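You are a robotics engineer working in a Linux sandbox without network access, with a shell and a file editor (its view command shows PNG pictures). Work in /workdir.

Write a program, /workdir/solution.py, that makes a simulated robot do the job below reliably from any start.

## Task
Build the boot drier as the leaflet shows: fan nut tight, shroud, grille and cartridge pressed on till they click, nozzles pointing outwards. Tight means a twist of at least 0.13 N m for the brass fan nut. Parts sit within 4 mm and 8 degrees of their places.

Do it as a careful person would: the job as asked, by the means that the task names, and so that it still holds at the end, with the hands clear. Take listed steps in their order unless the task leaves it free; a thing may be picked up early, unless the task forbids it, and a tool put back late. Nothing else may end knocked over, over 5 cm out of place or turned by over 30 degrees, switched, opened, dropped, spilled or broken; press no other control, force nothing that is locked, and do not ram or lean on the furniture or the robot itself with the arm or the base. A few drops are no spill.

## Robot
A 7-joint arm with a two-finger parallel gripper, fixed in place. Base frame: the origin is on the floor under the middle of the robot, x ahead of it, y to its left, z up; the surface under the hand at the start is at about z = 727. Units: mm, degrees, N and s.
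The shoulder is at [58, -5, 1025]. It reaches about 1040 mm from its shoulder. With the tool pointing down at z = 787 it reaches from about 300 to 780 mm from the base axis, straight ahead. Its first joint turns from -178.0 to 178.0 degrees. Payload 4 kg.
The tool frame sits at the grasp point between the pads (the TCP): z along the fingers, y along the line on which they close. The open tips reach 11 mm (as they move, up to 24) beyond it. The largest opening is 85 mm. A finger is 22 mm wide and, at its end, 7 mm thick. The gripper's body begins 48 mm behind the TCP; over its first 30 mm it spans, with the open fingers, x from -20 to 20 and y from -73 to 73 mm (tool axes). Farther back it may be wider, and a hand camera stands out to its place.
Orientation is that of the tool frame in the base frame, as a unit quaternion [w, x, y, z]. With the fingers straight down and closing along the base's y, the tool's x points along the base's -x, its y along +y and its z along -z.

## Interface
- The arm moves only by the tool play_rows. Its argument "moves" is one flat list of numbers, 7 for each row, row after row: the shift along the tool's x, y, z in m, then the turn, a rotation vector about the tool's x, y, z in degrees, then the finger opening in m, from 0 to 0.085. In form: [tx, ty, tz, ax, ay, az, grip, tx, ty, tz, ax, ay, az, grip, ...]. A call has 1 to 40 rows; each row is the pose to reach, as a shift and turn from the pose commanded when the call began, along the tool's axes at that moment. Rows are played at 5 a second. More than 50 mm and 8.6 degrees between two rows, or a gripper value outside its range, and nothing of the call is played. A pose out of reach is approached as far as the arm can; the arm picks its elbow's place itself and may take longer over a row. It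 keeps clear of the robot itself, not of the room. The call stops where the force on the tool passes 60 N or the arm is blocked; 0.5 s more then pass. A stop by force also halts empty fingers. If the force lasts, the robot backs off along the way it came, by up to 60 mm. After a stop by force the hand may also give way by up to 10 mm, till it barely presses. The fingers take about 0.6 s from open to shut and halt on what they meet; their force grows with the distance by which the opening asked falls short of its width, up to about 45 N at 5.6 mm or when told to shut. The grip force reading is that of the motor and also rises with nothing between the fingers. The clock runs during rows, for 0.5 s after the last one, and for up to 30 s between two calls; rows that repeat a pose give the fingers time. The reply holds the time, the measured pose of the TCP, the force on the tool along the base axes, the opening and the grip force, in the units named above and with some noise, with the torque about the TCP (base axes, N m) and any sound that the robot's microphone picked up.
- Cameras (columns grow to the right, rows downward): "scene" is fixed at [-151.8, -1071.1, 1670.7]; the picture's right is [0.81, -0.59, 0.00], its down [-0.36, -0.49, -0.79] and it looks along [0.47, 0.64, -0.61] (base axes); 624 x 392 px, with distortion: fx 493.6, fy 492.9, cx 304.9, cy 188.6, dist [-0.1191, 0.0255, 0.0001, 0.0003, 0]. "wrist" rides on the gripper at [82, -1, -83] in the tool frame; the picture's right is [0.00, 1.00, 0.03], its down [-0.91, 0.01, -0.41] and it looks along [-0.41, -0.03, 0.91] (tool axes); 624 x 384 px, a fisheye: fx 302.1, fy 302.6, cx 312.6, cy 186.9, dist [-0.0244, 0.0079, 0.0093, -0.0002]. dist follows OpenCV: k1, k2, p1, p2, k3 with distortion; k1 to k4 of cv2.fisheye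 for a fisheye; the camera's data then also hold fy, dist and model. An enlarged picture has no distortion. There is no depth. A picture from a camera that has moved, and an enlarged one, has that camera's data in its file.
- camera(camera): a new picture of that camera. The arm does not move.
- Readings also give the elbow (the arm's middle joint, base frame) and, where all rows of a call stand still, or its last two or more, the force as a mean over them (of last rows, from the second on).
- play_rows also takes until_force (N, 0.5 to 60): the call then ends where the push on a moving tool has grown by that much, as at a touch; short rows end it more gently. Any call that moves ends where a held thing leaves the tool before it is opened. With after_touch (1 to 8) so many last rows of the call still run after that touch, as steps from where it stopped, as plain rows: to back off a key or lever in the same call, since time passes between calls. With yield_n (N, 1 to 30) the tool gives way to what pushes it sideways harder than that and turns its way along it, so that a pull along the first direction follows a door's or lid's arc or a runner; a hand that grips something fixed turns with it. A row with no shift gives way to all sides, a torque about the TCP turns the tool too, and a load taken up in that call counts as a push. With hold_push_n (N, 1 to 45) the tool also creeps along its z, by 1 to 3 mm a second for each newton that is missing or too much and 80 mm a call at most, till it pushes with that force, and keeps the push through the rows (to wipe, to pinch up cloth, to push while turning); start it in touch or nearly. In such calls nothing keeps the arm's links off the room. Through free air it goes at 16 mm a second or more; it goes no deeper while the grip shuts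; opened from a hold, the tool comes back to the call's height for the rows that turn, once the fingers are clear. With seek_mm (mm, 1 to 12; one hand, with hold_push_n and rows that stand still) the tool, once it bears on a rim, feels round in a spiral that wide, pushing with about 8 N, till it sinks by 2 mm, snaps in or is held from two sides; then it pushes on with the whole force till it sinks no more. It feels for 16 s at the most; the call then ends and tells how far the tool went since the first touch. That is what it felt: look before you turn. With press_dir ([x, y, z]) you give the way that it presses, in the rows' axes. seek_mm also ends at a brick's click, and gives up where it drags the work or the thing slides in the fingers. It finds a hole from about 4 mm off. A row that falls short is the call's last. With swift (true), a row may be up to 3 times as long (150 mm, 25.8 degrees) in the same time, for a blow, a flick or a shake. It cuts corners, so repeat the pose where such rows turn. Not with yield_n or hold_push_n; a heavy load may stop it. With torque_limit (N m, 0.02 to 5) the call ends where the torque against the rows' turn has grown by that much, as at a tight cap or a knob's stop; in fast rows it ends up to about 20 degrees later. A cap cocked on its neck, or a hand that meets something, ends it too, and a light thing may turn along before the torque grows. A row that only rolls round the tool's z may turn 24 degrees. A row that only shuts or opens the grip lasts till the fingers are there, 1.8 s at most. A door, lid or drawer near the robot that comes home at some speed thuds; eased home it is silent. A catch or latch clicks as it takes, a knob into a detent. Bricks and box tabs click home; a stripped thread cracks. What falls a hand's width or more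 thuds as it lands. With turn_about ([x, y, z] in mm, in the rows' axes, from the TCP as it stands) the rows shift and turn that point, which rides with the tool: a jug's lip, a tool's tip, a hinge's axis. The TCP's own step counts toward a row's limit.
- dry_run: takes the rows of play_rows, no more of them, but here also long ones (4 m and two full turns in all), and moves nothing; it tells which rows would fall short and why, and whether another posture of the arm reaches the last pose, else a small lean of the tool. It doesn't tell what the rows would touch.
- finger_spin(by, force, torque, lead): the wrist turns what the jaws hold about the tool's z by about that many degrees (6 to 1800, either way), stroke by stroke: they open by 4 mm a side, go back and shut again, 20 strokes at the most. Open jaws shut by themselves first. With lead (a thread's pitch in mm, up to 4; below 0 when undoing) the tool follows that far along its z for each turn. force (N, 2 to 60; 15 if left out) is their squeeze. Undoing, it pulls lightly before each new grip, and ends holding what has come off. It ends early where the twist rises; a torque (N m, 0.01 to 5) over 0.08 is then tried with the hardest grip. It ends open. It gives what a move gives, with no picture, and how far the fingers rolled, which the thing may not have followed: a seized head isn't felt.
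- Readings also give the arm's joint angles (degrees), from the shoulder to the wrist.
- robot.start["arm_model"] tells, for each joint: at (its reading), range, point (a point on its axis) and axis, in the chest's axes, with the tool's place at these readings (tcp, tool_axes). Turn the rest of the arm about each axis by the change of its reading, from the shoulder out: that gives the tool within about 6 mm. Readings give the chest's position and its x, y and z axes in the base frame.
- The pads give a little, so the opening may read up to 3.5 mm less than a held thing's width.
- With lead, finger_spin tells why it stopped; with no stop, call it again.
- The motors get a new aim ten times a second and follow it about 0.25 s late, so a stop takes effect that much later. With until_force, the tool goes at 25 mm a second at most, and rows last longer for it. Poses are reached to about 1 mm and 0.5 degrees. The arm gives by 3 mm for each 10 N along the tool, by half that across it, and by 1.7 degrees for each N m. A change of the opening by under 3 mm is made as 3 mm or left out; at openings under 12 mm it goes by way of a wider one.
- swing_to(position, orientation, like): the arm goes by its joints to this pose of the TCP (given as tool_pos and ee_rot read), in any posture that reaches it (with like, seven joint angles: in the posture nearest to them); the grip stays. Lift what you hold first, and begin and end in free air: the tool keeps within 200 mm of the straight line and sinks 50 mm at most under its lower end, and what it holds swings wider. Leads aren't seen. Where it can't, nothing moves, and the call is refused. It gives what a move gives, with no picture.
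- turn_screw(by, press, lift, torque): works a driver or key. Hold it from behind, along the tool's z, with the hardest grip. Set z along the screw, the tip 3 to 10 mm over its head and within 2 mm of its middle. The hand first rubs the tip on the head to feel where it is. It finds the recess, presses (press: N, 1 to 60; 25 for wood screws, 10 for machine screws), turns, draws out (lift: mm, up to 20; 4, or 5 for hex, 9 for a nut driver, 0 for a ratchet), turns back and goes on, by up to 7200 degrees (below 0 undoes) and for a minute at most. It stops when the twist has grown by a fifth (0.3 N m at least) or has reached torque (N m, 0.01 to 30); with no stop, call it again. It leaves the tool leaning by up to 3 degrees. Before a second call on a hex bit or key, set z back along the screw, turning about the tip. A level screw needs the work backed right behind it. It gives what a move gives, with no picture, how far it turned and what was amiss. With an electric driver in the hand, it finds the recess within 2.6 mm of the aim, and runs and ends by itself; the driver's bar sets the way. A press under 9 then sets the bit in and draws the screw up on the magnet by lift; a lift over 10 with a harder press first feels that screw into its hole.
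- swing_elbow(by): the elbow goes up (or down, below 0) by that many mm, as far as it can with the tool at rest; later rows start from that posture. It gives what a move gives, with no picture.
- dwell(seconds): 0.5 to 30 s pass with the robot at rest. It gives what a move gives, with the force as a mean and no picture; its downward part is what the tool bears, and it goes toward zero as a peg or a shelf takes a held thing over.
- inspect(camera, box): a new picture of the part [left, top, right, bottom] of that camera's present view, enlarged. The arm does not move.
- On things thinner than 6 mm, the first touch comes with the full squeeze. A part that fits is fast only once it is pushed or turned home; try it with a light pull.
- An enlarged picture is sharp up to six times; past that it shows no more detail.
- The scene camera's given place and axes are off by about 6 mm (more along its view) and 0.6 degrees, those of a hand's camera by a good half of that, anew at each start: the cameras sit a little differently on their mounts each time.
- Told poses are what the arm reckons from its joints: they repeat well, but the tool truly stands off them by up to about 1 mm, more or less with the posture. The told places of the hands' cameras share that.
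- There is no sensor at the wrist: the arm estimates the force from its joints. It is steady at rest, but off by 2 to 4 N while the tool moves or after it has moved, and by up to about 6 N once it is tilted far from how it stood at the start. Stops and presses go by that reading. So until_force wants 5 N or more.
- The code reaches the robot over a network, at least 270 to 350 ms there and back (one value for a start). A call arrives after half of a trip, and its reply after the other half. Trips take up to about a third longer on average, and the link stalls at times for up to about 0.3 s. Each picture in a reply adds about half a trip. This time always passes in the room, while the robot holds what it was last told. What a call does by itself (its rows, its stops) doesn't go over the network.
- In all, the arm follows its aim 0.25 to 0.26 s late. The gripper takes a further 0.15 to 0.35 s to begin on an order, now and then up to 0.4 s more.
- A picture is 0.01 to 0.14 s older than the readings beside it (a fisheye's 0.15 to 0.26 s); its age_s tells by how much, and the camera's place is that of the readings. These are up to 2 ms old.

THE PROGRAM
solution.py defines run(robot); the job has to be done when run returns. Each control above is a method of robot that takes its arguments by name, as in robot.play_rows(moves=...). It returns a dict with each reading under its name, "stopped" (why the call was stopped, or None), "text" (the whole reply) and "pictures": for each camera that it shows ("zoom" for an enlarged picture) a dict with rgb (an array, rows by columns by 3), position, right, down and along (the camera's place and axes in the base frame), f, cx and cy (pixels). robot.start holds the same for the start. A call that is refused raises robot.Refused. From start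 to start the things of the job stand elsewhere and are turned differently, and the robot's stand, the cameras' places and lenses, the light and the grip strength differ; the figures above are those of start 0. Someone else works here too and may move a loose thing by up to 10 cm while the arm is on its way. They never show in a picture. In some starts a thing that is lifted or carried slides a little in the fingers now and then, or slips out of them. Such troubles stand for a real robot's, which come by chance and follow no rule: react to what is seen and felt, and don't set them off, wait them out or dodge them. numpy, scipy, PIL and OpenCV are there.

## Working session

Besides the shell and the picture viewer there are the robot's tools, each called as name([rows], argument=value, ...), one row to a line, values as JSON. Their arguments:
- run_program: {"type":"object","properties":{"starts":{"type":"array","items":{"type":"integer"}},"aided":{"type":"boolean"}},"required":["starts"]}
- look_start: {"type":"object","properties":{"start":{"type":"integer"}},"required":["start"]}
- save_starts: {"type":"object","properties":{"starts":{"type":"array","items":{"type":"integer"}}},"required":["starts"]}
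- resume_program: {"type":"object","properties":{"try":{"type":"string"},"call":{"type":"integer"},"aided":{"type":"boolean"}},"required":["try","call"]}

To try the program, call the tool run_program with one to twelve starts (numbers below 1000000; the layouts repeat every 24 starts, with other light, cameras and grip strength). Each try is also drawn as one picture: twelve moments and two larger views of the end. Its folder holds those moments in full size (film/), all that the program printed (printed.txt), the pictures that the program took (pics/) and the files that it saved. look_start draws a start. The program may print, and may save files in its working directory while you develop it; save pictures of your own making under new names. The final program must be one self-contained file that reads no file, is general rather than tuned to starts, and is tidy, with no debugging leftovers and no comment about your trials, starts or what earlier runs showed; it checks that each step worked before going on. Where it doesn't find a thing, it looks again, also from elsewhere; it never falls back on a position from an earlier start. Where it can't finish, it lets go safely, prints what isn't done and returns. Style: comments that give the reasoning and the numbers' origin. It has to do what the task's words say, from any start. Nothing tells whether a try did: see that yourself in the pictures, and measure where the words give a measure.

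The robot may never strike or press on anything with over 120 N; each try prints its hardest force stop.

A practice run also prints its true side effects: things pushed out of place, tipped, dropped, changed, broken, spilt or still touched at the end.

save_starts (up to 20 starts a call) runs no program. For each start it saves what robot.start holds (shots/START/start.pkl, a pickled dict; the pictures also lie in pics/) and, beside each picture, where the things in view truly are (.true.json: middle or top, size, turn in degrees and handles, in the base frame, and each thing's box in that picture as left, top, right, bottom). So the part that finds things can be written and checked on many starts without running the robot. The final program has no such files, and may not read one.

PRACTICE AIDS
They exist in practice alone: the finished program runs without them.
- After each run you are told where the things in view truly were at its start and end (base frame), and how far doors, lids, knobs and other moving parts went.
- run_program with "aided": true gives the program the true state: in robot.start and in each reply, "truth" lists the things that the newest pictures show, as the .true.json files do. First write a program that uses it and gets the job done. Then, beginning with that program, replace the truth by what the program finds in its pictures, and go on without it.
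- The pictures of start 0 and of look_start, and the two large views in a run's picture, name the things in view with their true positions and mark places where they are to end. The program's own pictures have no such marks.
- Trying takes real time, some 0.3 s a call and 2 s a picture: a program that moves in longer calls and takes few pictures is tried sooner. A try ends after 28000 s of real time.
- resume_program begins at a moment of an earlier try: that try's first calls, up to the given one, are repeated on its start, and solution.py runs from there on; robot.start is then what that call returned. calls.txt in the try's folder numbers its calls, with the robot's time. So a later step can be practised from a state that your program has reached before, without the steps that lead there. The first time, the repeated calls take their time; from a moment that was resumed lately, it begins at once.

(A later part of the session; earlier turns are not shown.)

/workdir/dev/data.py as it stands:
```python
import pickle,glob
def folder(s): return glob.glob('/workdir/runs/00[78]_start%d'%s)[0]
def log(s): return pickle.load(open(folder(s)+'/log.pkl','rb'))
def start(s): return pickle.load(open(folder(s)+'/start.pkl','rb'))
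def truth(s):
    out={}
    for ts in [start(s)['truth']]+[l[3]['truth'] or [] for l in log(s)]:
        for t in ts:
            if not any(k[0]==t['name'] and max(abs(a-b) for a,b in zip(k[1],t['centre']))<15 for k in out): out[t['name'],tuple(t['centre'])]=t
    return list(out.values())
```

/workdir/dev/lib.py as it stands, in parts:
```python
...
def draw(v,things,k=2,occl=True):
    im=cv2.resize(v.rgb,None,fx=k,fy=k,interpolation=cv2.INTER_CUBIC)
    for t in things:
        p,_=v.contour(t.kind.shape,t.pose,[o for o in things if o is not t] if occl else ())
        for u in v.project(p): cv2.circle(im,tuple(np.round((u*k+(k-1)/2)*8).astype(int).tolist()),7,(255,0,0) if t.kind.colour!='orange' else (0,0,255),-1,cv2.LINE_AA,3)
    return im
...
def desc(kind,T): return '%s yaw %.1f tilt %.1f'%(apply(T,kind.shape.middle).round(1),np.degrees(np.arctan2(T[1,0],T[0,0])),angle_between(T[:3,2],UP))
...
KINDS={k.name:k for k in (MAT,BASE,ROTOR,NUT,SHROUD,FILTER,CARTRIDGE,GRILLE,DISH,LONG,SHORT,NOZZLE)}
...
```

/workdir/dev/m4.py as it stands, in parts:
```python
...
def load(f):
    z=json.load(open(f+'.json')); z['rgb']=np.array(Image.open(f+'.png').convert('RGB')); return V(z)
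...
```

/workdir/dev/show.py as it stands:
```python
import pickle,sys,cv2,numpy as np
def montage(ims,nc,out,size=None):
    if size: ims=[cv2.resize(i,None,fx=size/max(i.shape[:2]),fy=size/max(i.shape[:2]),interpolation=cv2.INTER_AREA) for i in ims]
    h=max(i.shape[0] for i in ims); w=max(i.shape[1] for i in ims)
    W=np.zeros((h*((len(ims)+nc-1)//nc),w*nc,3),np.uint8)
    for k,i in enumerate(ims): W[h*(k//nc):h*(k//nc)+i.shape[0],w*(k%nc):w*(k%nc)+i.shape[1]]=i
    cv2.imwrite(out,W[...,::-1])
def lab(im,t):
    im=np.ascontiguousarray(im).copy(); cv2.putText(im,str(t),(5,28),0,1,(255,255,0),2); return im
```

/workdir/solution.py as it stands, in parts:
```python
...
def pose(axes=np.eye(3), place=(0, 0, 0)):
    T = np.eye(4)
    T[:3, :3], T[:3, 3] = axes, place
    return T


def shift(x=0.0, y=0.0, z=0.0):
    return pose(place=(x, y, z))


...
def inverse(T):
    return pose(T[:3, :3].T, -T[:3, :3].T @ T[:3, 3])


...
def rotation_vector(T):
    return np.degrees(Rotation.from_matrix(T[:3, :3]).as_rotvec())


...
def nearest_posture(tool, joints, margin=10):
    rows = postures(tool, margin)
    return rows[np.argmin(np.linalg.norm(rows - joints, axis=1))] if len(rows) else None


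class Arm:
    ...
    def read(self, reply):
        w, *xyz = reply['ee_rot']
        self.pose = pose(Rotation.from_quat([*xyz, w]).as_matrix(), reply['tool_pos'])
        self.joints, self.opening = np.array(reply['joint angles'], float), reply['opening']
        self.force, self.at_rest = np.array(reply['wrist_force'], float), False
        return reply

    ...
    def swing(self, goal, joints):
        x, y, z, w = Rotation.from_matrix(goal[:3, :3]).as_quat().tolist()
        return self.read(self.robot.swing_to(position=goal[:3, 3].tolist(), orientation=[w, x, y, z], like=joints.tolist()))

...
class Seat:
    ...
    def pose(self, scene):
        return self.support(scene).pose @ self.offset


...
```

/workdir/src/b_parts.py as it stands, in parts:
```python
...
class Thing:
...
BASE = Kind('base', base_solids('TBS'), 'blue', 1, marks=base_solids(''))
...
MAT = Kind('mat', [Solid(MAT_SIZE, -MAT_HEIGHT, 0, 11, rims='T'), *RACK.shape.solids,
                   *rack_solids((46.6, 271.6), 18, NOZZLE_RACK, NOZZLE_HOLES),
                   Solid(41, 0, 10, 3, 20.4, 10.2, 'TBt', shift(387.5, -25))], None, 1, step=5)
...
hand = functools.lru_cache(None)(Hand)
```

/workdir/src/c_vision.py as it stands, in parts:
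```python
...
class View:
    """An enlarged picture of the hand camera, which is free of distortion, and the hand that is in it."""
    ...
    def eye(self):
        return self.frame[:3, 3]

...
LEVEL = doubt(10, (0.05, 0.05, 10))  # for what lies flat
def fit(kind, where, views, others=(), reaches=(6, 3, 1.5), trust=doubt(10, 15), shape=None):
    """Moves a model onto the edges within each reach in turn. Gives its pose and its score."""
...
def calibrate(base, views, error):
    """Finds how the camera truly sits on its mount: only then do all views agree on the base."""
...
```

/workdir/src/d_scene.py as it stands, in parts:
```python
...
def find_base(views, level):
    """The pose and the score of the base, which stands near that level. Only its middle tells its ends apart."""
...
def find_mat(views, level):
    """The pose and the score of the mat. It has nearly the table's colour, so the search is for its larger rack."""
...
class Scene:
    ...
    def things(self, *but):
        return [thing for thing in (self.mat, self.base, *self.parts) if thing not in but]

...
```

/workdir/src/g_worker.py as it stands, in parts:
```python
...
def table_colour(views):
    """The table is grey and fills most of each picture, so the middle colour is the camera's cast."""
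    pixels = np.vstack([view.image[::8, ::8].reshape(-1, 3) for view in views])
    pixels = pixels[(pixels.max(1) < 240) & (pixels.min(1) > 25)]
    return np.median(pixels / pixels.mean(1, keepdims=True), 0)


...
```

```bash
cd /workdir/runs/012_start70; awk '($1>=85 && $1<=122) || ($1>=143 && $1<=150) || $1>=193' moves.txt | cut -c1-330 | sed 's/  */ /g; s/the force on the tool changed by as much as was asked/FORCE/'; cd /workdir/dev; cat >> lib.py <<'E'
def run_views(d):
    out=[]
    for z in pickle.load(open(glob.glob('/workdir/runs/*%s'%d)[-1]+'/views.pkl','rb')):
        T=z['told']; v=View(dict(rgb=cv2.imdecode(z['jpg'],1),position=T[:3,3],right=T[:3,0],down=T[:3,1],along=T[:3,2],f=z['f'],cx=z['centre'][0]+.5,cy=z['centre'][1]+.5),np.eye(4),z['white'],Thing(hand(round(z['opening'])),z['tool']))
        v.frame=z['frame']; v.things=[Thing(KINDS[n],p,s) for n,p,s,b in z['things']]; v.z=z
        for t,x in zip(v.things,z['things']): t.built_in=x[3]
        out.append(v)
    return out
E
cat > t4.py <<'E'
from lib import *
vs=run_views('012_start48'); w=table_colour(vs[:3])
for v in vs: v.white=w
B,s=find_base(vs[:3],739); print(s,desc(BASE,B)); M,s=find_mat(vs[:3],B[2,3]); print(s,M is not None and desc(MAT,M))
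ims=[draw(v,[Thing(BASE,B),Thing(MAT,M)],1) for v in vs[:3]]
vs=run_views('012_start51'); print(len(vs)); m,b=vs[-1].things[:2]; print(m.score,b.score); e,s=calibrate(b,vs[18:],np.eye(4)); print(s)
for v in vs: v.frame=v.told@e
print(fit(MAT,m.pose,vs[3:18],[b],(15,10,6,3,2),LEVEL)[1])
ims+=[draw(v,[m,b],1) for v in vs[:3]]
montage(ims,3,'/tmp/a.png',450)
E
OMP_NUM_THREADS=1 python t4.py
```

```text
85 209.0 play_rows {} 1 [-0.08 1.08 16.53 0.13 -0.4 -0.45 40. ] -> [464.2, 184.0, 818.5] F [-1.1, -0.8, 1.3] T [0.26, -0.25, 0.04] 39.6 q [ 23. 35. -1. 104. 0. 41. 27.] {"joints allow a turn about the tool's z of": [260.0, -200.0]}
86 211.6 play_rows {'until_force': 10} 8 [-0.36 -0.41 38.45 0.19 0.27 0.06 40. ] -> [463.4, 183.7, 779.8] F [-1.1, -1.2, 0.0] T [0.21, -0.15, -0.13] 39.6 q [ 22. 40. -2. 106. 0. 35. 28.] {"joints allow a turn about the tool's z of": [260.0, -200.0]}
87 212.8 play_rows {} 2 [ 0.3 -0.53 -0.25 -0.18 -0.03 0.16 40. ] -> [463.1, 184.7, 780.0] F [-1.0, -1.0, -0.1] T [0.15, -0.1, -0.14] 39.6 q [ 22. 40. -2. 106. -0. 35. 28.] {"joints allow a turn about the tool's z of": [260.0, -210.0]}
88 214.0 play_rows {} 2 [-0.3 0.34 -0.07 -0.18 -0.03 0.16 40. ] -> [463.2, 184.5, 780.2] F [-1.4, -1.2, 0.2] T [0.24, -0.18, -0.14] 39.6 q [ 23. 40. -1. 106. 0. 34. 27.] {"joints allow a turn about the tool's z of": [260.0, -210.0]}
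89 215.2 play_rows {} 2 [-0.2 0.14 0.14 0.28 -0.2 -0.35 40. ] -> [463.0, 183.8, 780.6] F [-1.7, -0.8, -0.6] T [0.22, -0.29, -0.1] 39.6 q [ 22. 40. -2. 106. 0. 35. 28.] {"joints allow a turn about the tool's z of": [260.0, -200.0]}
90 216.5 play_rows {} 2 [ 0.47 -0.13 0.54 -0.18 -0.03 0.16 40. ] -> [463.1, 183.9, 780.5] F [-1.6, -0.8, -0.7] T [0.22, -0.26, -0.1] 39.6 q [ 22. 40. -2. 106. 0. 35. 28.] {"joints allow a turn about the tool's z of": [260.0, -200.0]}
91 218.1 play_rows {} 1 [0. 0. 0. 0. 0. 0. 0.] -> [463.2, 184.8, 780.5] F [-1.1, -1.3, 0.6] T [0.14, -0.12, -0.14] 18.5 q [ 23. 40. -1. 106. 0. 35. 27.] {"joints allow a turn about the tool's z of": [260.0, -200.0]}
92 220.1 play_rows {} 5 [ -0.11 -0.79 -54.99 0. 0. 0. 0. ] -> [463.3, 184.2, 835.1] F [-1.1, -0.8, 0.1] T [0.18, -0.12, -0.09] 18.5 q [ 23. 34. -2. 104. 0. 43. 27.] {"joints allow a turn about the tool's z of": [260.0, -210.0]}
93 223.3 swing_to -> [463.0, 184.3, 956.0] F [-1.7, -1.2, 0.3] T [0.3, -0.35, -0.12] 18.5 q [22. 24. -2. 94. 0. 63. 27.] {}
94 229.4 swing_to -> [694.8, 40.2, 895.6] F [-2.4, 0.0, 0.3] T [0.08, -0.35, -0.04] 18.5 q [ 3. 52. -1. 52. 1. 76. 128.] {}
95 230.8 dwell {'seconds': 0.5} -> [694.8, 40.2, 896.1] F [-2.3, 0.0, 0.3] T [0.06, -0.34, -0.03] 18.5 q [ 3. 52. -1. 52. 1. 76. 128.] {}
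97 232.6 play_rows {} 1 [ 0.14 0.45 3.99 0.17 -1.5 0.11 0. ] -> [694.9, 40.0, 892.6] F [-2.3, -0.1, 0.8] T [0.09, -0.28, -0.07] 18.5 q [ 5. 52. 1. 54. 0. 74. 128.] {"joints allow a turn about the tool's z of": [330.0, -60.0]}
98 234.0 play_rows {'until_force': 10} 3 [ 0.66 0.52 11.48 0.11 0.04 -0.04 0. ] -> [694.6, 41.1, 880.5] F [-1.8, -0.7, 0.7] T [0.12, -0.31, 0.05] 18.5 q [ 5. 52. 1. 55. 0. 72. 128.] {"joints allow a turn about the tool's z of": [330.0, -60.0]}
99 235.4 dwell {'seconds': 0.5} -> [694.8, 41.1, 881.0] F [-1.8, -0.7, 0.8] T [0.11, -0.31, 0.05] 18.5 q [ 5. 52. 1. 55. 0. 72. 128.] {}
101 237.2 play_rows {} 2 [-0.37 -0.02 0.8 0.21 -0.25 0.05 0. ] -> [695.0, 41.0, 880.0] F [-2.1, -1.1, 0.0] T [0.25, -0.41, 0.05] 18.5 q [ 5. 52. 2. 54. 0. 73. 127.] {"joints allow a turn about the tool's z of": [330.0, -60.0]}
102 238.4 play_rows {} 2 [-0.19 -0.11 -0.2 -0.37 -0.12 -0.04 0. ] -> [695.3, 40.5, 880.0] F [-1.8, -0.6, -0.4] T [0.24, -0.4, 0.01] 18.5 q [ 5. 52. 1. 56. 0. 72. 127.] {"joints allow a turn about the tool's z of": [330.0, -60.0]}
103 239.6 play_rows {} 2 [ 0.38 -0. -0.22 0.35 0.06 -0.05 0. ] -> [694.8, 41.2, 880.0] F [-1.5, -0.6, -0.5] T [0.2, -0.25, 0.01] 18.5 q [ 5. 52. 2. 55. 1. 72. 127.] {"joints allow a turn about the tool's z of": [330.0, -60.0]}
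104 240.9 play_rows {} 2 [-0.47 -0.09 -0.19 -0.18 0.3 -0.05 0. ] -> [695.5, 40.6, 880.7] F [-2.0, -0.7, -0.3] T [0.19, -0.24, 0.03] 18.5 q [ 5. 52. 1. 55. 0. 72. 128.] {"joints allow a turn about the tool's z of": [330.0, -60.0]}
105 245.5 play_rows {'until_force': 8} 19 [ 1.49 -0.09 45.47 0.16 -0.35 -0.05 0. ] -> [695.1, 40.1, 839.5] F [-1.8, -1.1, 6.7] T [0.2, -0.04, -0.11] 18.5 q [ 5. 54. 1. 58. 1. 67. 127.] {"joints allow a turn about the tool's z of": [330.0, -70.0]}
106 247.6 play_rows {} 1 [ 0. 0. 0. 0. 0. 0. 40.] -> [695.0, 40.1, 839.5] F [-0.8, -0.4, 0.1] T [0.2, -0.19, -0.1] 40.0 q [ 5. 54. 1. 58. 1. 67. 127.] {"joints allow a turn about the tool's z of": [330.0, -70.0]}
107 249.2 play_rows {} 4 [ -0. 0. -55. 0. 0. 0. 40.] -> [694.3, 42.0, 890.3] F [-0.7, -0.2, -0.9] T [0.19, -0.07, -0.02] 40.0 q [ 5. 52. 0. 54. 1. 73. 127.] {"joints allow a turn about the tool's z of": [330.0, -60.0]}
108 250.6 dwell {'seconds': 0.5} -> [694.1, 42.0, 889.6] F [-0.5, -0.1, -0.5] T [0.21, -0.03, -0.05] 40.0 q [ 5. 52. 1. 54. 1. 73. 127.] {}
110 252.9 play_rows {} 1 [ 0. 0. 0. 0. 0. 0. 42.] -> [694.2, 41.9, 889.7] F [-0.5, -0.1, -0.4] T [0.2, -0.03, -0.05] 42.9 q [ 5. 52. 1. 54. 1. 73. 127.] {"joints allow a turn about the tool's z of": [330.0, -60.0]}
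111 261.0 swing_to -> [517.4, 119.5, 946.3] F [-1.3, 0.2, -0.4] T [0.16, -0.22, -0.16] 42.9 q [12. 27. 0. 90. -4. 62. 9.] {}
112 263.0 swing_to -> [517.6, 119.8, 826.0] F [-0.9, 0.4, 0.2] T [0.0, -0.18, -0.07] 42.9 q [12. 37. -0. 99. -4. 44. 10.] {}
113 264.3 dwell {'seconds': 0.5} -> [517.5, 119.7, 826.1] F [-0.9, 0.5, 0.3] T [0.0, -0.19, -0.1] 42.9 q [12. 37. -0. 99. -4. 44. 11.] {}
115 265.8 play_rows {} 1 [-0.06 -0.18 16.88 0.2 -0.1 0.35 42. ] -> [516.4, 121.2, 808.5] F [-1.0, -0.2, -0.3] T [-0.08, -0.2, -0.01] 42.9 q [ 12. 39. -1. 100. -5. 42. 10.] {"joints allow a turn about the tool's z of": [230.0, -220.0]}
116 268.2 play_rows {'until_force': 10} 8 [ 0.87 0.73 37.71 -0.21 0.28 -0.14 42. ] -> [517.0, 122.7, 770.7] F [-1.2, -0.7, -0.2] T [0.18, -0.3, -0.02] 42.9 q [ 12. 43. -1. 101. -5. 36. 10.] {"joints allow a turn about the tool's z of": [230.0, -220.0]}
117 269.4 play_rows {} 2 [-0.01 -0.47 -0.1 0.07 -0.02 -0.13 42. ] -> [517.6, 123.5, 771.1] F [-1.4, -0.8, 0.1] T [0.21, -0.26, -0.06] 42.9 q [ 12. 43. -1. 101. -5. 36. 10.] {"joints allow a turn about the tool's z of": [230.0, -220.0]}
118 270.7 play_rows {} 2 [-0.85 0.11 0.26 0.19 0. -0.13 42. ] -> [516.3, 123.2, 771.1] F [-1.2, -0.6, -0.1] T [0.22, -0.19, -0.06] 42.9 q [ 12. 43. -1. 101. -5. 36. 11.] {"joints allow a turn about the tool's z of": [240.0, -220.0]}
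119 271.9 play_rows {} 2 [ 0.48 0.25 0.26 0.18 0.02 0.35 42. ] -> [516.8, 123.4, 771.3] F [-1.0, -0.9, -0.7] T [0.13, -0.16, -0.14] 42.9 q [ 12. 43. -1. 101. -5. 36. 11.] {"joints allow a turn about the tool's z of": [230.0, -220.0]}
120 273.1 play_rows {} 2 [-0.06 0.29 0.45 -0.36 -0.2 0.01 42. ] -> [516.8, 122.5, 769.9] F [-0.3, -0.7, -0.4] T [0.22, -0.12, 0.04] 42.9 q [ 12. 43. -1. 101. -5. 36. 11.] {"joints allow a turn about the tool's z of": [230.0, -220.0]}
121 275.3 play_rows {} 1 [0. 0. 0. 0. 0. 0. 0.] -> [516.9, 122.6, 769.9] F [-0.3, -0.7, -0.3] T [0.22, -0.12, 0.04] 22.0 q [ 12. 43. -1. 101. -5. 36. 11.] {"joints allow a turn about the tool's z of": [230.0, -220.0]}
122 277.2 play_rows {} 1 [ 0. 0. 0. 0. 0. 0. 80.] -> [516.9, 122.6, 769.8] F [-0.4, -0.6, -0.3] T [0.21, -0.14, 0.03] 80.7 q [ 12. 43. -1. 101. -5. 36. 11.] {"joints allow a turn about the tool's z of": [230.0, -220.0]}
143 315.9 play_rows {} 2 [ 0.11 -0.47 1.87 -0.2 0.06 0.1 0. ] -> [695.5, 40.7, 866.3] F [-1.0, 0.4, 0.5] T [0.0, -0.2, -0.1] 57.6 q [ 4. 54. 0. 55. 0. 72. -128.] {"joints allow a turn about the tool's z of": [60.0, -330.0]}
144 317.1 play_rows {} 2 [-0.01 0.2 -0.44 -0.2 0.06 -0.41 0. ] -> [695.8, 40.5, 867.5] F [-0.4, 0.3, 0.5] T [0.01, -0.07, 0.03] 57.6 q [ 4. 54. 0. 54. 0. 72. -127.] {"joints allow a turn about the tool's z of": [60.0, -330.0]}
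145 318.4 play_rows {} 2 [-0.02 0.56 0.76 0.31 0.07 0.1 0. ] -> [694.7, 41.2, 866.4] F [-0.4, 0.3, 0.4] T [0.17, -0.04, -0.08] 57.6 q [ 4. 53. 0. 55. 0. 71. -128.] {"joints allow a turn about the tool's z of": [60.0, -330.0]}
146 319.6 play_rows {} 2 [-0.04 -0.74 -0.33 -0.2 0.06 0.1 0. ] -> [695.7, 40.6, 866.8] F [-0.7, 0.4, 0.3] T [0.12, -0.05, -0.08] 57.6 q [ 4. 54. 0. 55. 0. 72. -127.] {"joints allow a turn about the tool's z of": [60.0, -330.0]}
147 322.2 play_rows {'until_force': 8} 7 [-0.12 0.58 15.06 -0.2 0.06 0.1 0. ] -> [695.3, 41.0, 856.3] F [0.0, 0.4, 0.9] T [0.0, -0.18, -0.04] 57.6 q [ 4. 54. 1. 55. 0. 71. -128.] {'stopped': "stopped in row 7: FORCE; the commanded pose now lies on the row's lin
148 325.9 play_rows {'until_force': 48} 14 [-0.19 0.23 22. 0. 0. 0. 0. ] -> [695.4, 40.9, 856.3] F [-11.2, -0.5, 30.8] T [-0.02, 0.37, -0.07] 57.6 q [ 4. 54. 1. 55. 0. 71. -128.] {"joints allow a turn about the tool's z of": [60.0, -330.0]}
149 328.2 play_rows {} 1 [ 0. 0. 0. 0. 0. 0. 80.] -> [695.4, 40.9, 856.2] F [0.1, 0.1, 0.2] T [0.05, -0.06, 0.01] 80.3 q [ 4. 54. 1. 56. -0. 70. -128.] {"joints allow a turn about the tool's z of": [60.0, -330.0]}
150 329.8 play_rows {} 4 [ -0. 0. -55. 0. 0. 0. 80.] -> [695.5, 41.7, 889.2] F [-0.8, 1.7, 0.2] T [-0.09, -0.15, -0.13] 80.3 q [ 5. 52. 2. 53. -0. 75. -128.] {"joints allow a turn about the tool's z of": [60.0, -330.0]}
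193 425.7 play_rows {} 2 [-0.36 0.02 0.15 0.17 0.05 0.07 48. ] -> [551.9, -337.3, 771.6] F [-1.3, -0.7, -0.6] T [0.14, -0.24, -0.14] 48.0 q [-30. 63. -0. 54. 9. 75. 35.] {"joints allow a turn about the tool's z of": [240.0, -160.0]}
194 426.9 play_rows {} 2 [ 1.13 -0.15 -0.23 -0.15 -0.21 0.11 48. ] -> [553.2, -336.6, 771.3] F [-1.2, -0.5, 0.0] T [0.09, -0.25, -0.11] 48.0 q [-30. 63. -0. 54. 10. 75. 35.] {"joints allow a turn about the tool's z of": [240.0, -160.0]}
195 429.0 play_rows {} 1 [0. 0. 0. 0. 0. 0. 0.] -> [553.5, -336.7, 771.5] F [-1.2, -0.7, 2.4] T [0.13, -0.24, -0.16] 26.0 q [-30. 63. -0. 54. 10. 75. 35.] {"joints allow a turn about the tool's z of": [240.0, -160.0]}
196 430.9 play_rows {} 5 [-14.02 0.26 -53.18 0. 0. 0. 0. ] -> [553.4, -336.6, 826.5] F [-0.7, 0.1, 0.4] T [0.16, -0.15, -0.2] 26.0 q [-30. 60. -0. 51. 10. 81. 36.] {"joints allow a turn about the tool's z of": [240.0, -150.0]}
197 439.0 swing_to -> [501.7, -305.7, 946.3] F [-0.7, -0.2, -0.5] T [0.13, -0.08, -0.11] 26.0 q [-30. 44. -0. 61. 10. 87. 36.] {}
0.4386712936052567 [ 597.7 -191.7  783.3] yaw -94.4 tilt 1.7
0.36013562150884415 [ 524.7 -187.6  747.3] yaw -92.6 tilt 0.1
22
0.5099061402044566 0.4147323763136605
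0.7835133634344632
0.1752952160148561
```

View /tmp/a.png

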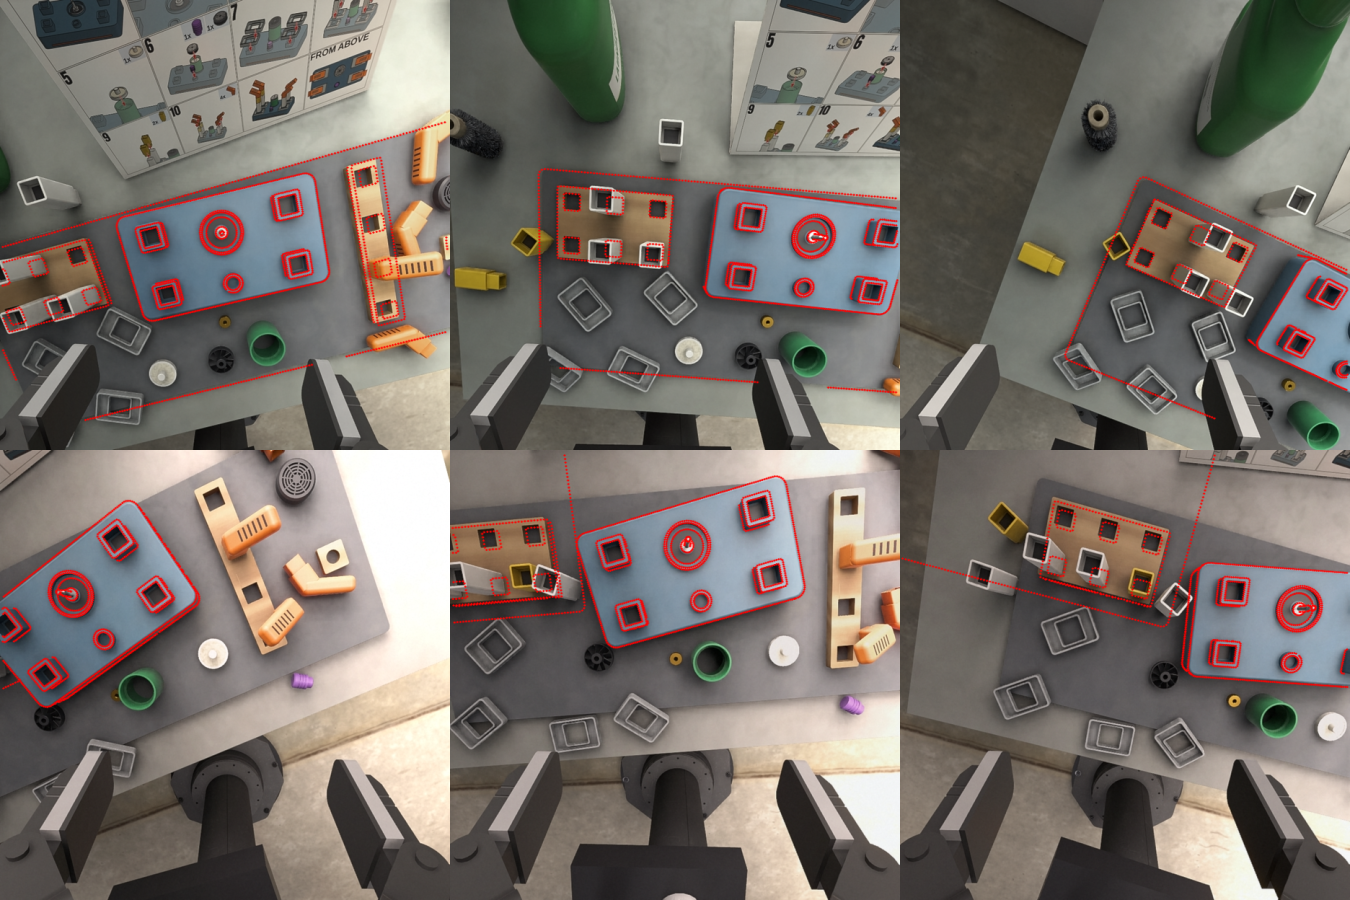

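```bash
cd /workdir; grep "^147 " runs/012_start70/moves.txt | sed 's/.*stopped.: //' | cut -c1-400; sed -n 146,149p runs/012_start70/calls.txt | cut -c1-150; cat src/[a-e]*.py > solution.py; cat >> solution.py <<'E'
import contextlib
np.set_printoptions(precision=2,suppress=True,linewidth=200)
def run(robot):
  arm=Arm(robot); C=[arm.pose]; g=[0]
  def rel(tag,d,n=1,rest=0,**k):
    rows=[]
    for i in range(n+rest): rows+=[*(np.array(d[:3])*min(1,(i+1)/n)/1000).tolist(),0,0,0,g[0]]
    r=arm.read(robot.play_rows(moves=rows,**k)); C[0]=C[0]@shift(*d); e=inverse(C[0])@arm.pose
    print(tag,d,'err',e[:3,3],rotation_vector(e),'z',r['tool_pos'][2],'F',r['wrist_force'],r.get('mean force'),r['stopped'] or '',*([r['text'][:900]] if k.get('hold_push_n')==45 else []),[(a,r[a]) for a in r if 'sound' in a or 'hear' in a]); return r
  with contextlib.redirect_stdout(open('out.txt','w')):
    rel('down',(0,0,10),4)
    for i in range(5): rel('push',(0,0,4),2,2)
    rel('back',(0,0,-19),4,1)
    rel('hold',(0,0,0),15,hold_push_n=45)
    g[0]=.08; rel('open',(0,0,0)); rel('up',(0,0,-100),4,1)
    q=nearest_posture(arm.pose,arm.joints); T=arm.pose@shift(z=-10); arm.swing(T,q); C[0]=T; e=inverse(T)@arm.pose; print('swing',e[:3,3],rotation_vector(e))
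    rel('still',(0,0,0),2)
    for i in range(5): rel('z',(0,0,5),2,1)
    for i in range(5): rel('x',(.3,0,0),1,1)
    for i in range(3): rel('-x',(-.3,0,0),1,1)
    for i in range(4): rel('y',(0,.3,0),1,1)
    for i in range(4): rel('tiny',(0,0,.02),1,1)
    for i in range(3): rel('long rest',(0,0,2),1,12)
E
```

```text
"stopped in row 7: the force on the tool changed by as much as was asked; the commanded pose now lies on the row's line, as far along as the tool got", "joints allow a turn about the tool's z of": [60.0, -330.0], 'heard': 'snap', 'stopped in row 7': "the force on the tool changed by as much as was asked; the commanded pose now lies on the row's line, as far along as the tool got"}
146 319.6 s play_rows
147 322.2 s play_rows
148 325.9 s play_rows
149 328.2 s play_rows
```

resume_program(try="012_start70", call=146)

```text
start 70: the program crashed; ended at 320 s after 0 calls; force stops 0; side effects: bd shroud is still touched; picture: runs/013_start70/film.png
truly, at the start (base frame, mm): boot drier base middle [667.0, 42.0, 790.0], turned -94.0 degrees; grey drip dish middle [501.0, 456.0, 750.0], turned -150.0 degrees; long white duct middle [676.0, 256.0, 800.0], turned -149.0 degrees; short yellow duct middle [570.0, 382.0, 778.0], turned 151.0 degrees; orange nozzle middle [810.0, -232.0, 755.0], turned 78.0 degrees; grey drip dish middle [551.0, 266.0, 750.0], turned -92.0 degrees; long white duct middle [693.0, 371.0, 800.0], turned 94.0 degrees; short yellow duct middle [618.0, 435.0, 778.0], turned 94.0 degrees; orange nozzle middle [663.0, -217.0, 792.0], turned -86.0 degrees; grey drip dish middle [405.0, 376.0, 750.0], turned -64.0 degrees; long white duct middle [629.0, 296.0, 800.0], turned 94.0 degrees; orange nozzle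 middle [610.0, -312.0, 759.0], turned -171.0 degrees; grey drip dish middle [445.0, 281.0, 750.0], turned 105.0 degrees; long white duct middle [644.0, 490.0, 800.0], turned -164.0 degrees; orange nozzle middle [458.0, -329.0, 759.0], turned 44.0 degrees; black fan rotor middle [464.0, 185.0, 755.0], turned -136.0 degrees
truly, at the end (base frame, mm): boot drier base middle [667.0, 42.0, 790.0], turned -94.0 degrees; grey drip dish middle [501.0, 456.0, 750.0], turned -150.0 degrees; long white duct middle [676.0, 256.0, 800.0], turned -149.0 degrees; short yellow duct middle [570.0, 382.0, 778.0], turned 151.0 degrees; orange nozzle middle [810.0, -232.0, 755.0], turned 78.0 degrees; grey drip dish middle [551.0, 266.0, 750.0], turned -92.0 degrees; long white duct middle [693.0, 371.0, 800.0], turned 94.0 degrees; short yellow duct middle [618.0, 435.0, 778.0], turned 94.0 degrees; orange nozzle middle [663.0, -218.0, 792.0], turned -86.0 degrees; grey drip dish middle [405.0, 376.0, 750.0], turned -64.0 degrees; long white duct middle [629.0, 296.0, 800.0], turned 94.0 degrees; orange nozzle middle [610.0, -312.0, 759.0], turned -171.0 degrees; grey drip dish middle [445.0, 281.0, 750.0], turned 105.0 degrees; orange nozzle middle [458.0, -329.0, 759.0], turned 44.0 degrees; black fan rotor middle [695.0, 40.0, 814.0], turned -57.0 degrees; white air filter middle [452.0, -187.0, 754.0], turned 63.0 degrees
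Traceback (most recent call last):
  File "solution.py", line 1110, in run
    arm=Arm(robot); C=[arm.pose]; g=[0]
  File "solution.py", line 1046, in __init__
    self.lens = lens = robot.start['pictures']['wrist']
                       ~~~~~~~~~~~~~~~~~~~~~~~^^^^^^^^^
KeyError: 'wrist'
```

```bash
cd /workdir; cat $(ls -d runs/013*)/out.txt
```

```text
cat: runs/013_start70/out.txt: No such file or directory
```

```bash
cd /workdir; sed -i "s/^  arm=Arm(robot); C=/  robot.start['pictures']=robot.camera(camera='wrist')['pictures']; arm=Arm(robot); C=/" solution.py
```

```text
(no output)
```

resume_program(try="012_start70", call=146)

```text
start 70: the program ran to its end; ended at 380 s after 37 calls; force stops 0; side effects: none; picture: runs/014_start70/film.png
truly, at the start (base frame, mm): boot drier base middle [667.0, 42.0, 790.0], turned -94.0 degrees; grey drip dish middle [501.0, 456.0, 750.0], turned -150.0 degrees; long white duct middle [676.0, 256.0, 800.0], turned -149.0 degrees; short yellow duct middle [570.0, 382.0, 778.0], turned 151.0 degrees; orange nozzle middle [810.0, -232.0, 755.0], turned 78.0 degrees; grey drip dish middle [551.0, 266.0, 750.0], turned -92.0 degrees; long white duct middle [693.0, 371.0, 800.0], turned 94.0 degrees; short yellow duct middle [618.0, 435.0, 778.0], turned 94.0 degrees; orange nozzle middle [663.0, -217.0, 792.0], turned -86.0 degrees; grey drip dish middle [405.0, 376.0, 750.0], turned -64.0 degrees; long white duct middle [629.0, 296.0, 800.0], turned 94.0 degrees; orange nozzle middle [610.0, -312.0, 759.0], turned -171.0 degrees; grey drip dish middle [445.0, 281.0, 750.0], turned 105.0 degrees; long white duct middle [644.0, 490.0, 800.0], turned -164.0 degrees; orange nozzle middle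 [458.0, -329.0, 759.0], turned 44.0 degrees; black fan rotor middle [464.0, 185.0, 755.0], turned -136.0 degrees
truly, at the end (base frame, mm): boot drier base middle [667.0, 42.0, 790.0], turned -94.0 degrees; grey drip dish middle [501.0, 456.0, 750.0], turned -150.0 degrees; long white duct middle [676.0, 256.0, 800.0], turned -149.0 degrees; short yellow duct middle [570.0, 382.0, 778.0], turned 151.0 degrees; orange nozzle middle [810.0, -232.0, 755.0], turned 78.0 degrees; grey drip dish middle [551.0, 266.0, 750.0], turned -92.0 degrees; long white duct middle [693.0, 371.0, 800.0], turned 94.0 degrees; short yellow duct middle [618.0, 435.0, 778.0], turned 94.0 degrees; orange nozzle middle [663.0, -218.0, 792.0], turned -86.0 degrees; grey drip dish middle [406.0, 376.0, 750.0], turned -64.0 degrees; long white duct middle [629.0, 296.0, 800.0], turned 94.0 degrees; orange nozzle middle [610.0, -312.0, 759.0], turned -171.0 degrees; grey drip dish middle [445.0, 281.0, 750.0], turned 105.0 degrees; long white duct middle [644.0, 490.0, 800.0], turned -164.0 degrees; orange nozzle middle [458.0, -329.0, 759.0], turned 44.0 degrees; black fan rotor middle [695.0, 40.0, 814.0], turned -57.0 degrees
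```

```bash
cd /workdir; cat $(ls -d runs/014*)/out.txt
```

```text
down (0, 0, 10) err [-0.39  0.52 -0.81] [0. 0. 0.] z 857.4 F [-0.7, 0.2, 1.9] None  []
push (0, 0, 4) err [-0.51  0.73 -3.71] [-0.1  -0.05 -0.  ] z 856.3 F [-4.1, 0.5, 7.1] [-3.9, 0.5, 7.03]  [('heard', 'snap')]
push (0, 0, 4) err [-0.51  0.73 -7.81] [-0.1  -0.05 -0.  ] z 856.4 F [-2.8, 0.8, 11.6] [-2.83, 0.81, 11.48]  []
push (0, 0, 4) err [ -0.51   0.73 -11.81] [-0.26 -0.01 -0.  ] z 856.4 F [-4.3, 0.7, 17.0] [-4.41, 0.65, 16.86]  []
push (0, 0, 4) err [ -0.57   0.64 -15.81] [-0.16  0.05 -0.  ] z 856.4 F [-6.2, 0.5, 22.6] [-6.17, 0.52, 22.51]  []
push (0, 0, 4) err [ -0.57   0.64 -19.81] [-0.05  0.1  -0.  ] z 856.4 F [-8.3, 0.3, 28.1] [-8.26, 0.36, 27.86]  []
back (0, 0, -19) err [-0.57  0.64 -0.81] [-0.1  -0.05 -0.  ] z 856.4 F [1.1, 1.9, 2.5] None  []
hold (0, 0, 0) err [-0.66  0.7  -0.21] [ 0.06 -0.35  0.51] z 855.8 F [-15.2, 1.1, 44.5] [-12.08, 1.32, 37.08]  clock: 335.7
tool_pos: [695.5, 41.3, 855.8]
ee_rot: [0.001, -0.469, 0.883, -0.005]
wrist_force: [-15.2, 1.1, 44.5]
mean force: [-12.08, 1.32, 37.08]
ft_torque: [0.26, 0.45, -0.32]
opening: 57.6
finger_force: 63.7
joint angles: [4.3, 54.2, 1.1, 55.7, -0.4, 69.9, -127.4]
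elbow: [401.1, 20.0, 1271.0]
joints allow a turn about the tool's z of: [70.0, -330.0]
chest position: [-1.3, 0.0, 1024.9]
chest axes: [[1.0, 0.0, 0.0014], [0.0, 1.0, 0.0], [-0.0014, 0.0, 1.0]] []
open (0, 0, 0) err [-0.52  0.73 -0.11] [ 0.01 -0.25  0.51] z 855.7 F [-0.4, 0.3, 0.1] [-0.16, 0.56, 0.32]  []
up (0, 0, -100) err [-0.53  0.09 32.39] [ 0.05  0.16 -0.  ] z 923.2 F [-1.5, -0.4, 0.6] None  []
swing [ 0.29  0.15 -0.2 ] [0. 0. 0.]
still (0, 0, 0) err [0.23 0.07 0.1 ] [ 0.05  0.16 -0.  ] z 933.1 F [-0.7, -1.4, 0.0] [-0.75, -1.39, -0.03]  []
z (0, 0, 5) err [-0.13 -0.16 -0.4 ] [-0.05  0.1  -0.  ] z 928.6 F [-1.1, -1.0, 0.3] None  []
z (0, 0, 5) err [ 0.45 -0.06 -0.09] [-0.05  0.1  -0.  ] z 923.3 F [-0.7, -0.1, 0.2] None  []
z (0, 0, 5) err [ 0.25 -0.03  0.  ] [-0.05  0.1  -0.  ] z 918.2 F [-0.5, 0.1, 0.2] None  []
z (0, 0, 5) err [ 0.16 -0.21 -0.19] [-0.05  0.1  -0.  ] z 913.4 F [-0.7, -0.2, 0.5] None  []
z (0, 0, 5) err [ 0.3  -0.05 -0.29] [-0.05  0.1  -0.  ] z 908.5 F [-1.1, 0.1, 0.8] None  []
x (0.3, 0, 0) err [ 0.08 -0.11 -0.49] [0.1  0.06 0.1 ] z 908.7 F [-1.1, 0.1, 0.7] None  []
x (0.3, 0, 0) err [ 0.72 -0.13 -0.28] [0.1  0.06 0.1 ] z 908.5 F [-1.0, 0.0, 0.7] None  []
x (0.3, 0, 0) err [ 0.26 -0.02 -0.18] [0.1  0.06 0.1 ] z 908.4 F [-0.9, 0.0, 0.6] None  []
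x (0.3, 0, 0) err [-0.04 -0.02 -0.18] [0.1  0.06 0.1 ] z 908.4 F [-0.9, -0.1, 0.7] None  []
x (0.3, 0, 0) err [ 1.04 -0.1  -0.17] [0.1  0.06 0.1 ] z 908.4 F [-1.1, -0.1, 0.5] None  []
-x (-0.3, 0, 0) err [ 0.09  0.01 -0.08] [ 0.05  0.16 -0.  ] z 908.3 F [-1.3, -0.3, 0.3] None  []
-x (-0.3, 0, 0) err [ 0.48 -0.05 -0.18] [0. 0. 0.] z 908.4 F [-1.2, -0.2, 0.2] None  []
-x (-0.3, 0, 0) err [ 0.78 -0.05 -0.18] [0. 0. 0.] z 908.4 F [-1.2, -0.3, 0.2] None  []
y (0, 0.3, 0) err [ 0.78 -0.35 -0.18] [0. 0. 0.] z 908.4 F [-1.2, -0.3, 0.2] None  []
y (0, 0.3, 0) err [ 0.8   0.29 -0.29] [0. 0. 0.] z 908.5 F [-1.4, -0.4, 0.1] None  []
y (0, 0.3, 0) err [ 0.75 -0.09 -0.09] [ 0.05  0.16 -0.  ] z 908.3 F [-1.4, -0.4, 0.1] None  []
y (0, 0.3, 0) err [ 0.75 -0.39 -0.19] [0. 0. 0.] z 908.4 F [-1.5, -0.5, 0.1] None  []
tiny (0, 0, 0.02) err [ 0.83 -0.44 -0.21] [0. 0. 0.] z 908.4 F [-1.5, -0.4, 0.2] [-1.42, -0.43, 0.12]  []
tiny (0, 0, 0.02) err [ 0.75 -0.39 -0.23] [0. 0. 0.] z 908.4 F [-1.4, -0.5, 0.1] [-1.41, -0.42, 0.12]  []
tiny (0, 0, 0.02) err [ 0.75 -0.39 -0.25] [0. 0. 0.] z 908.4 F [-1.4, -0.5, 0.2] [-1.42, -0.43, 0.12]  []
tiny (0, 0, 0.02) err [ 0.75 -0.39 -0.27] [0. 0. 0.] z 908.4 F [-1.4, -0.4, 0.2] [-1.42, -0.43, 0.12]  []
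long rest (0, 0, 2) err [ 0.42 -0.29 -0.37] [0. 0. 0.] z 906.5 F [-0.9, -0.4, 0.2] [-1.02, -0.44, 0.19]  []
long rest (0, 0, 2) err [ 0.62 -0.3  -0.37] [ 0.05  0.16 -0.  ] z 904.5 F [-1.4, -0.7, 0.1] [-1.3, -0.74, 0.14]  []
long rest (0, 0, 2) err [ 0.84 -0.08 -0.27] [ 0.05  0.16 -0.  ] z 902.4 F [-1.2, -0.9, 0.5] [-1.19, -0.89, 0.44]  []
```

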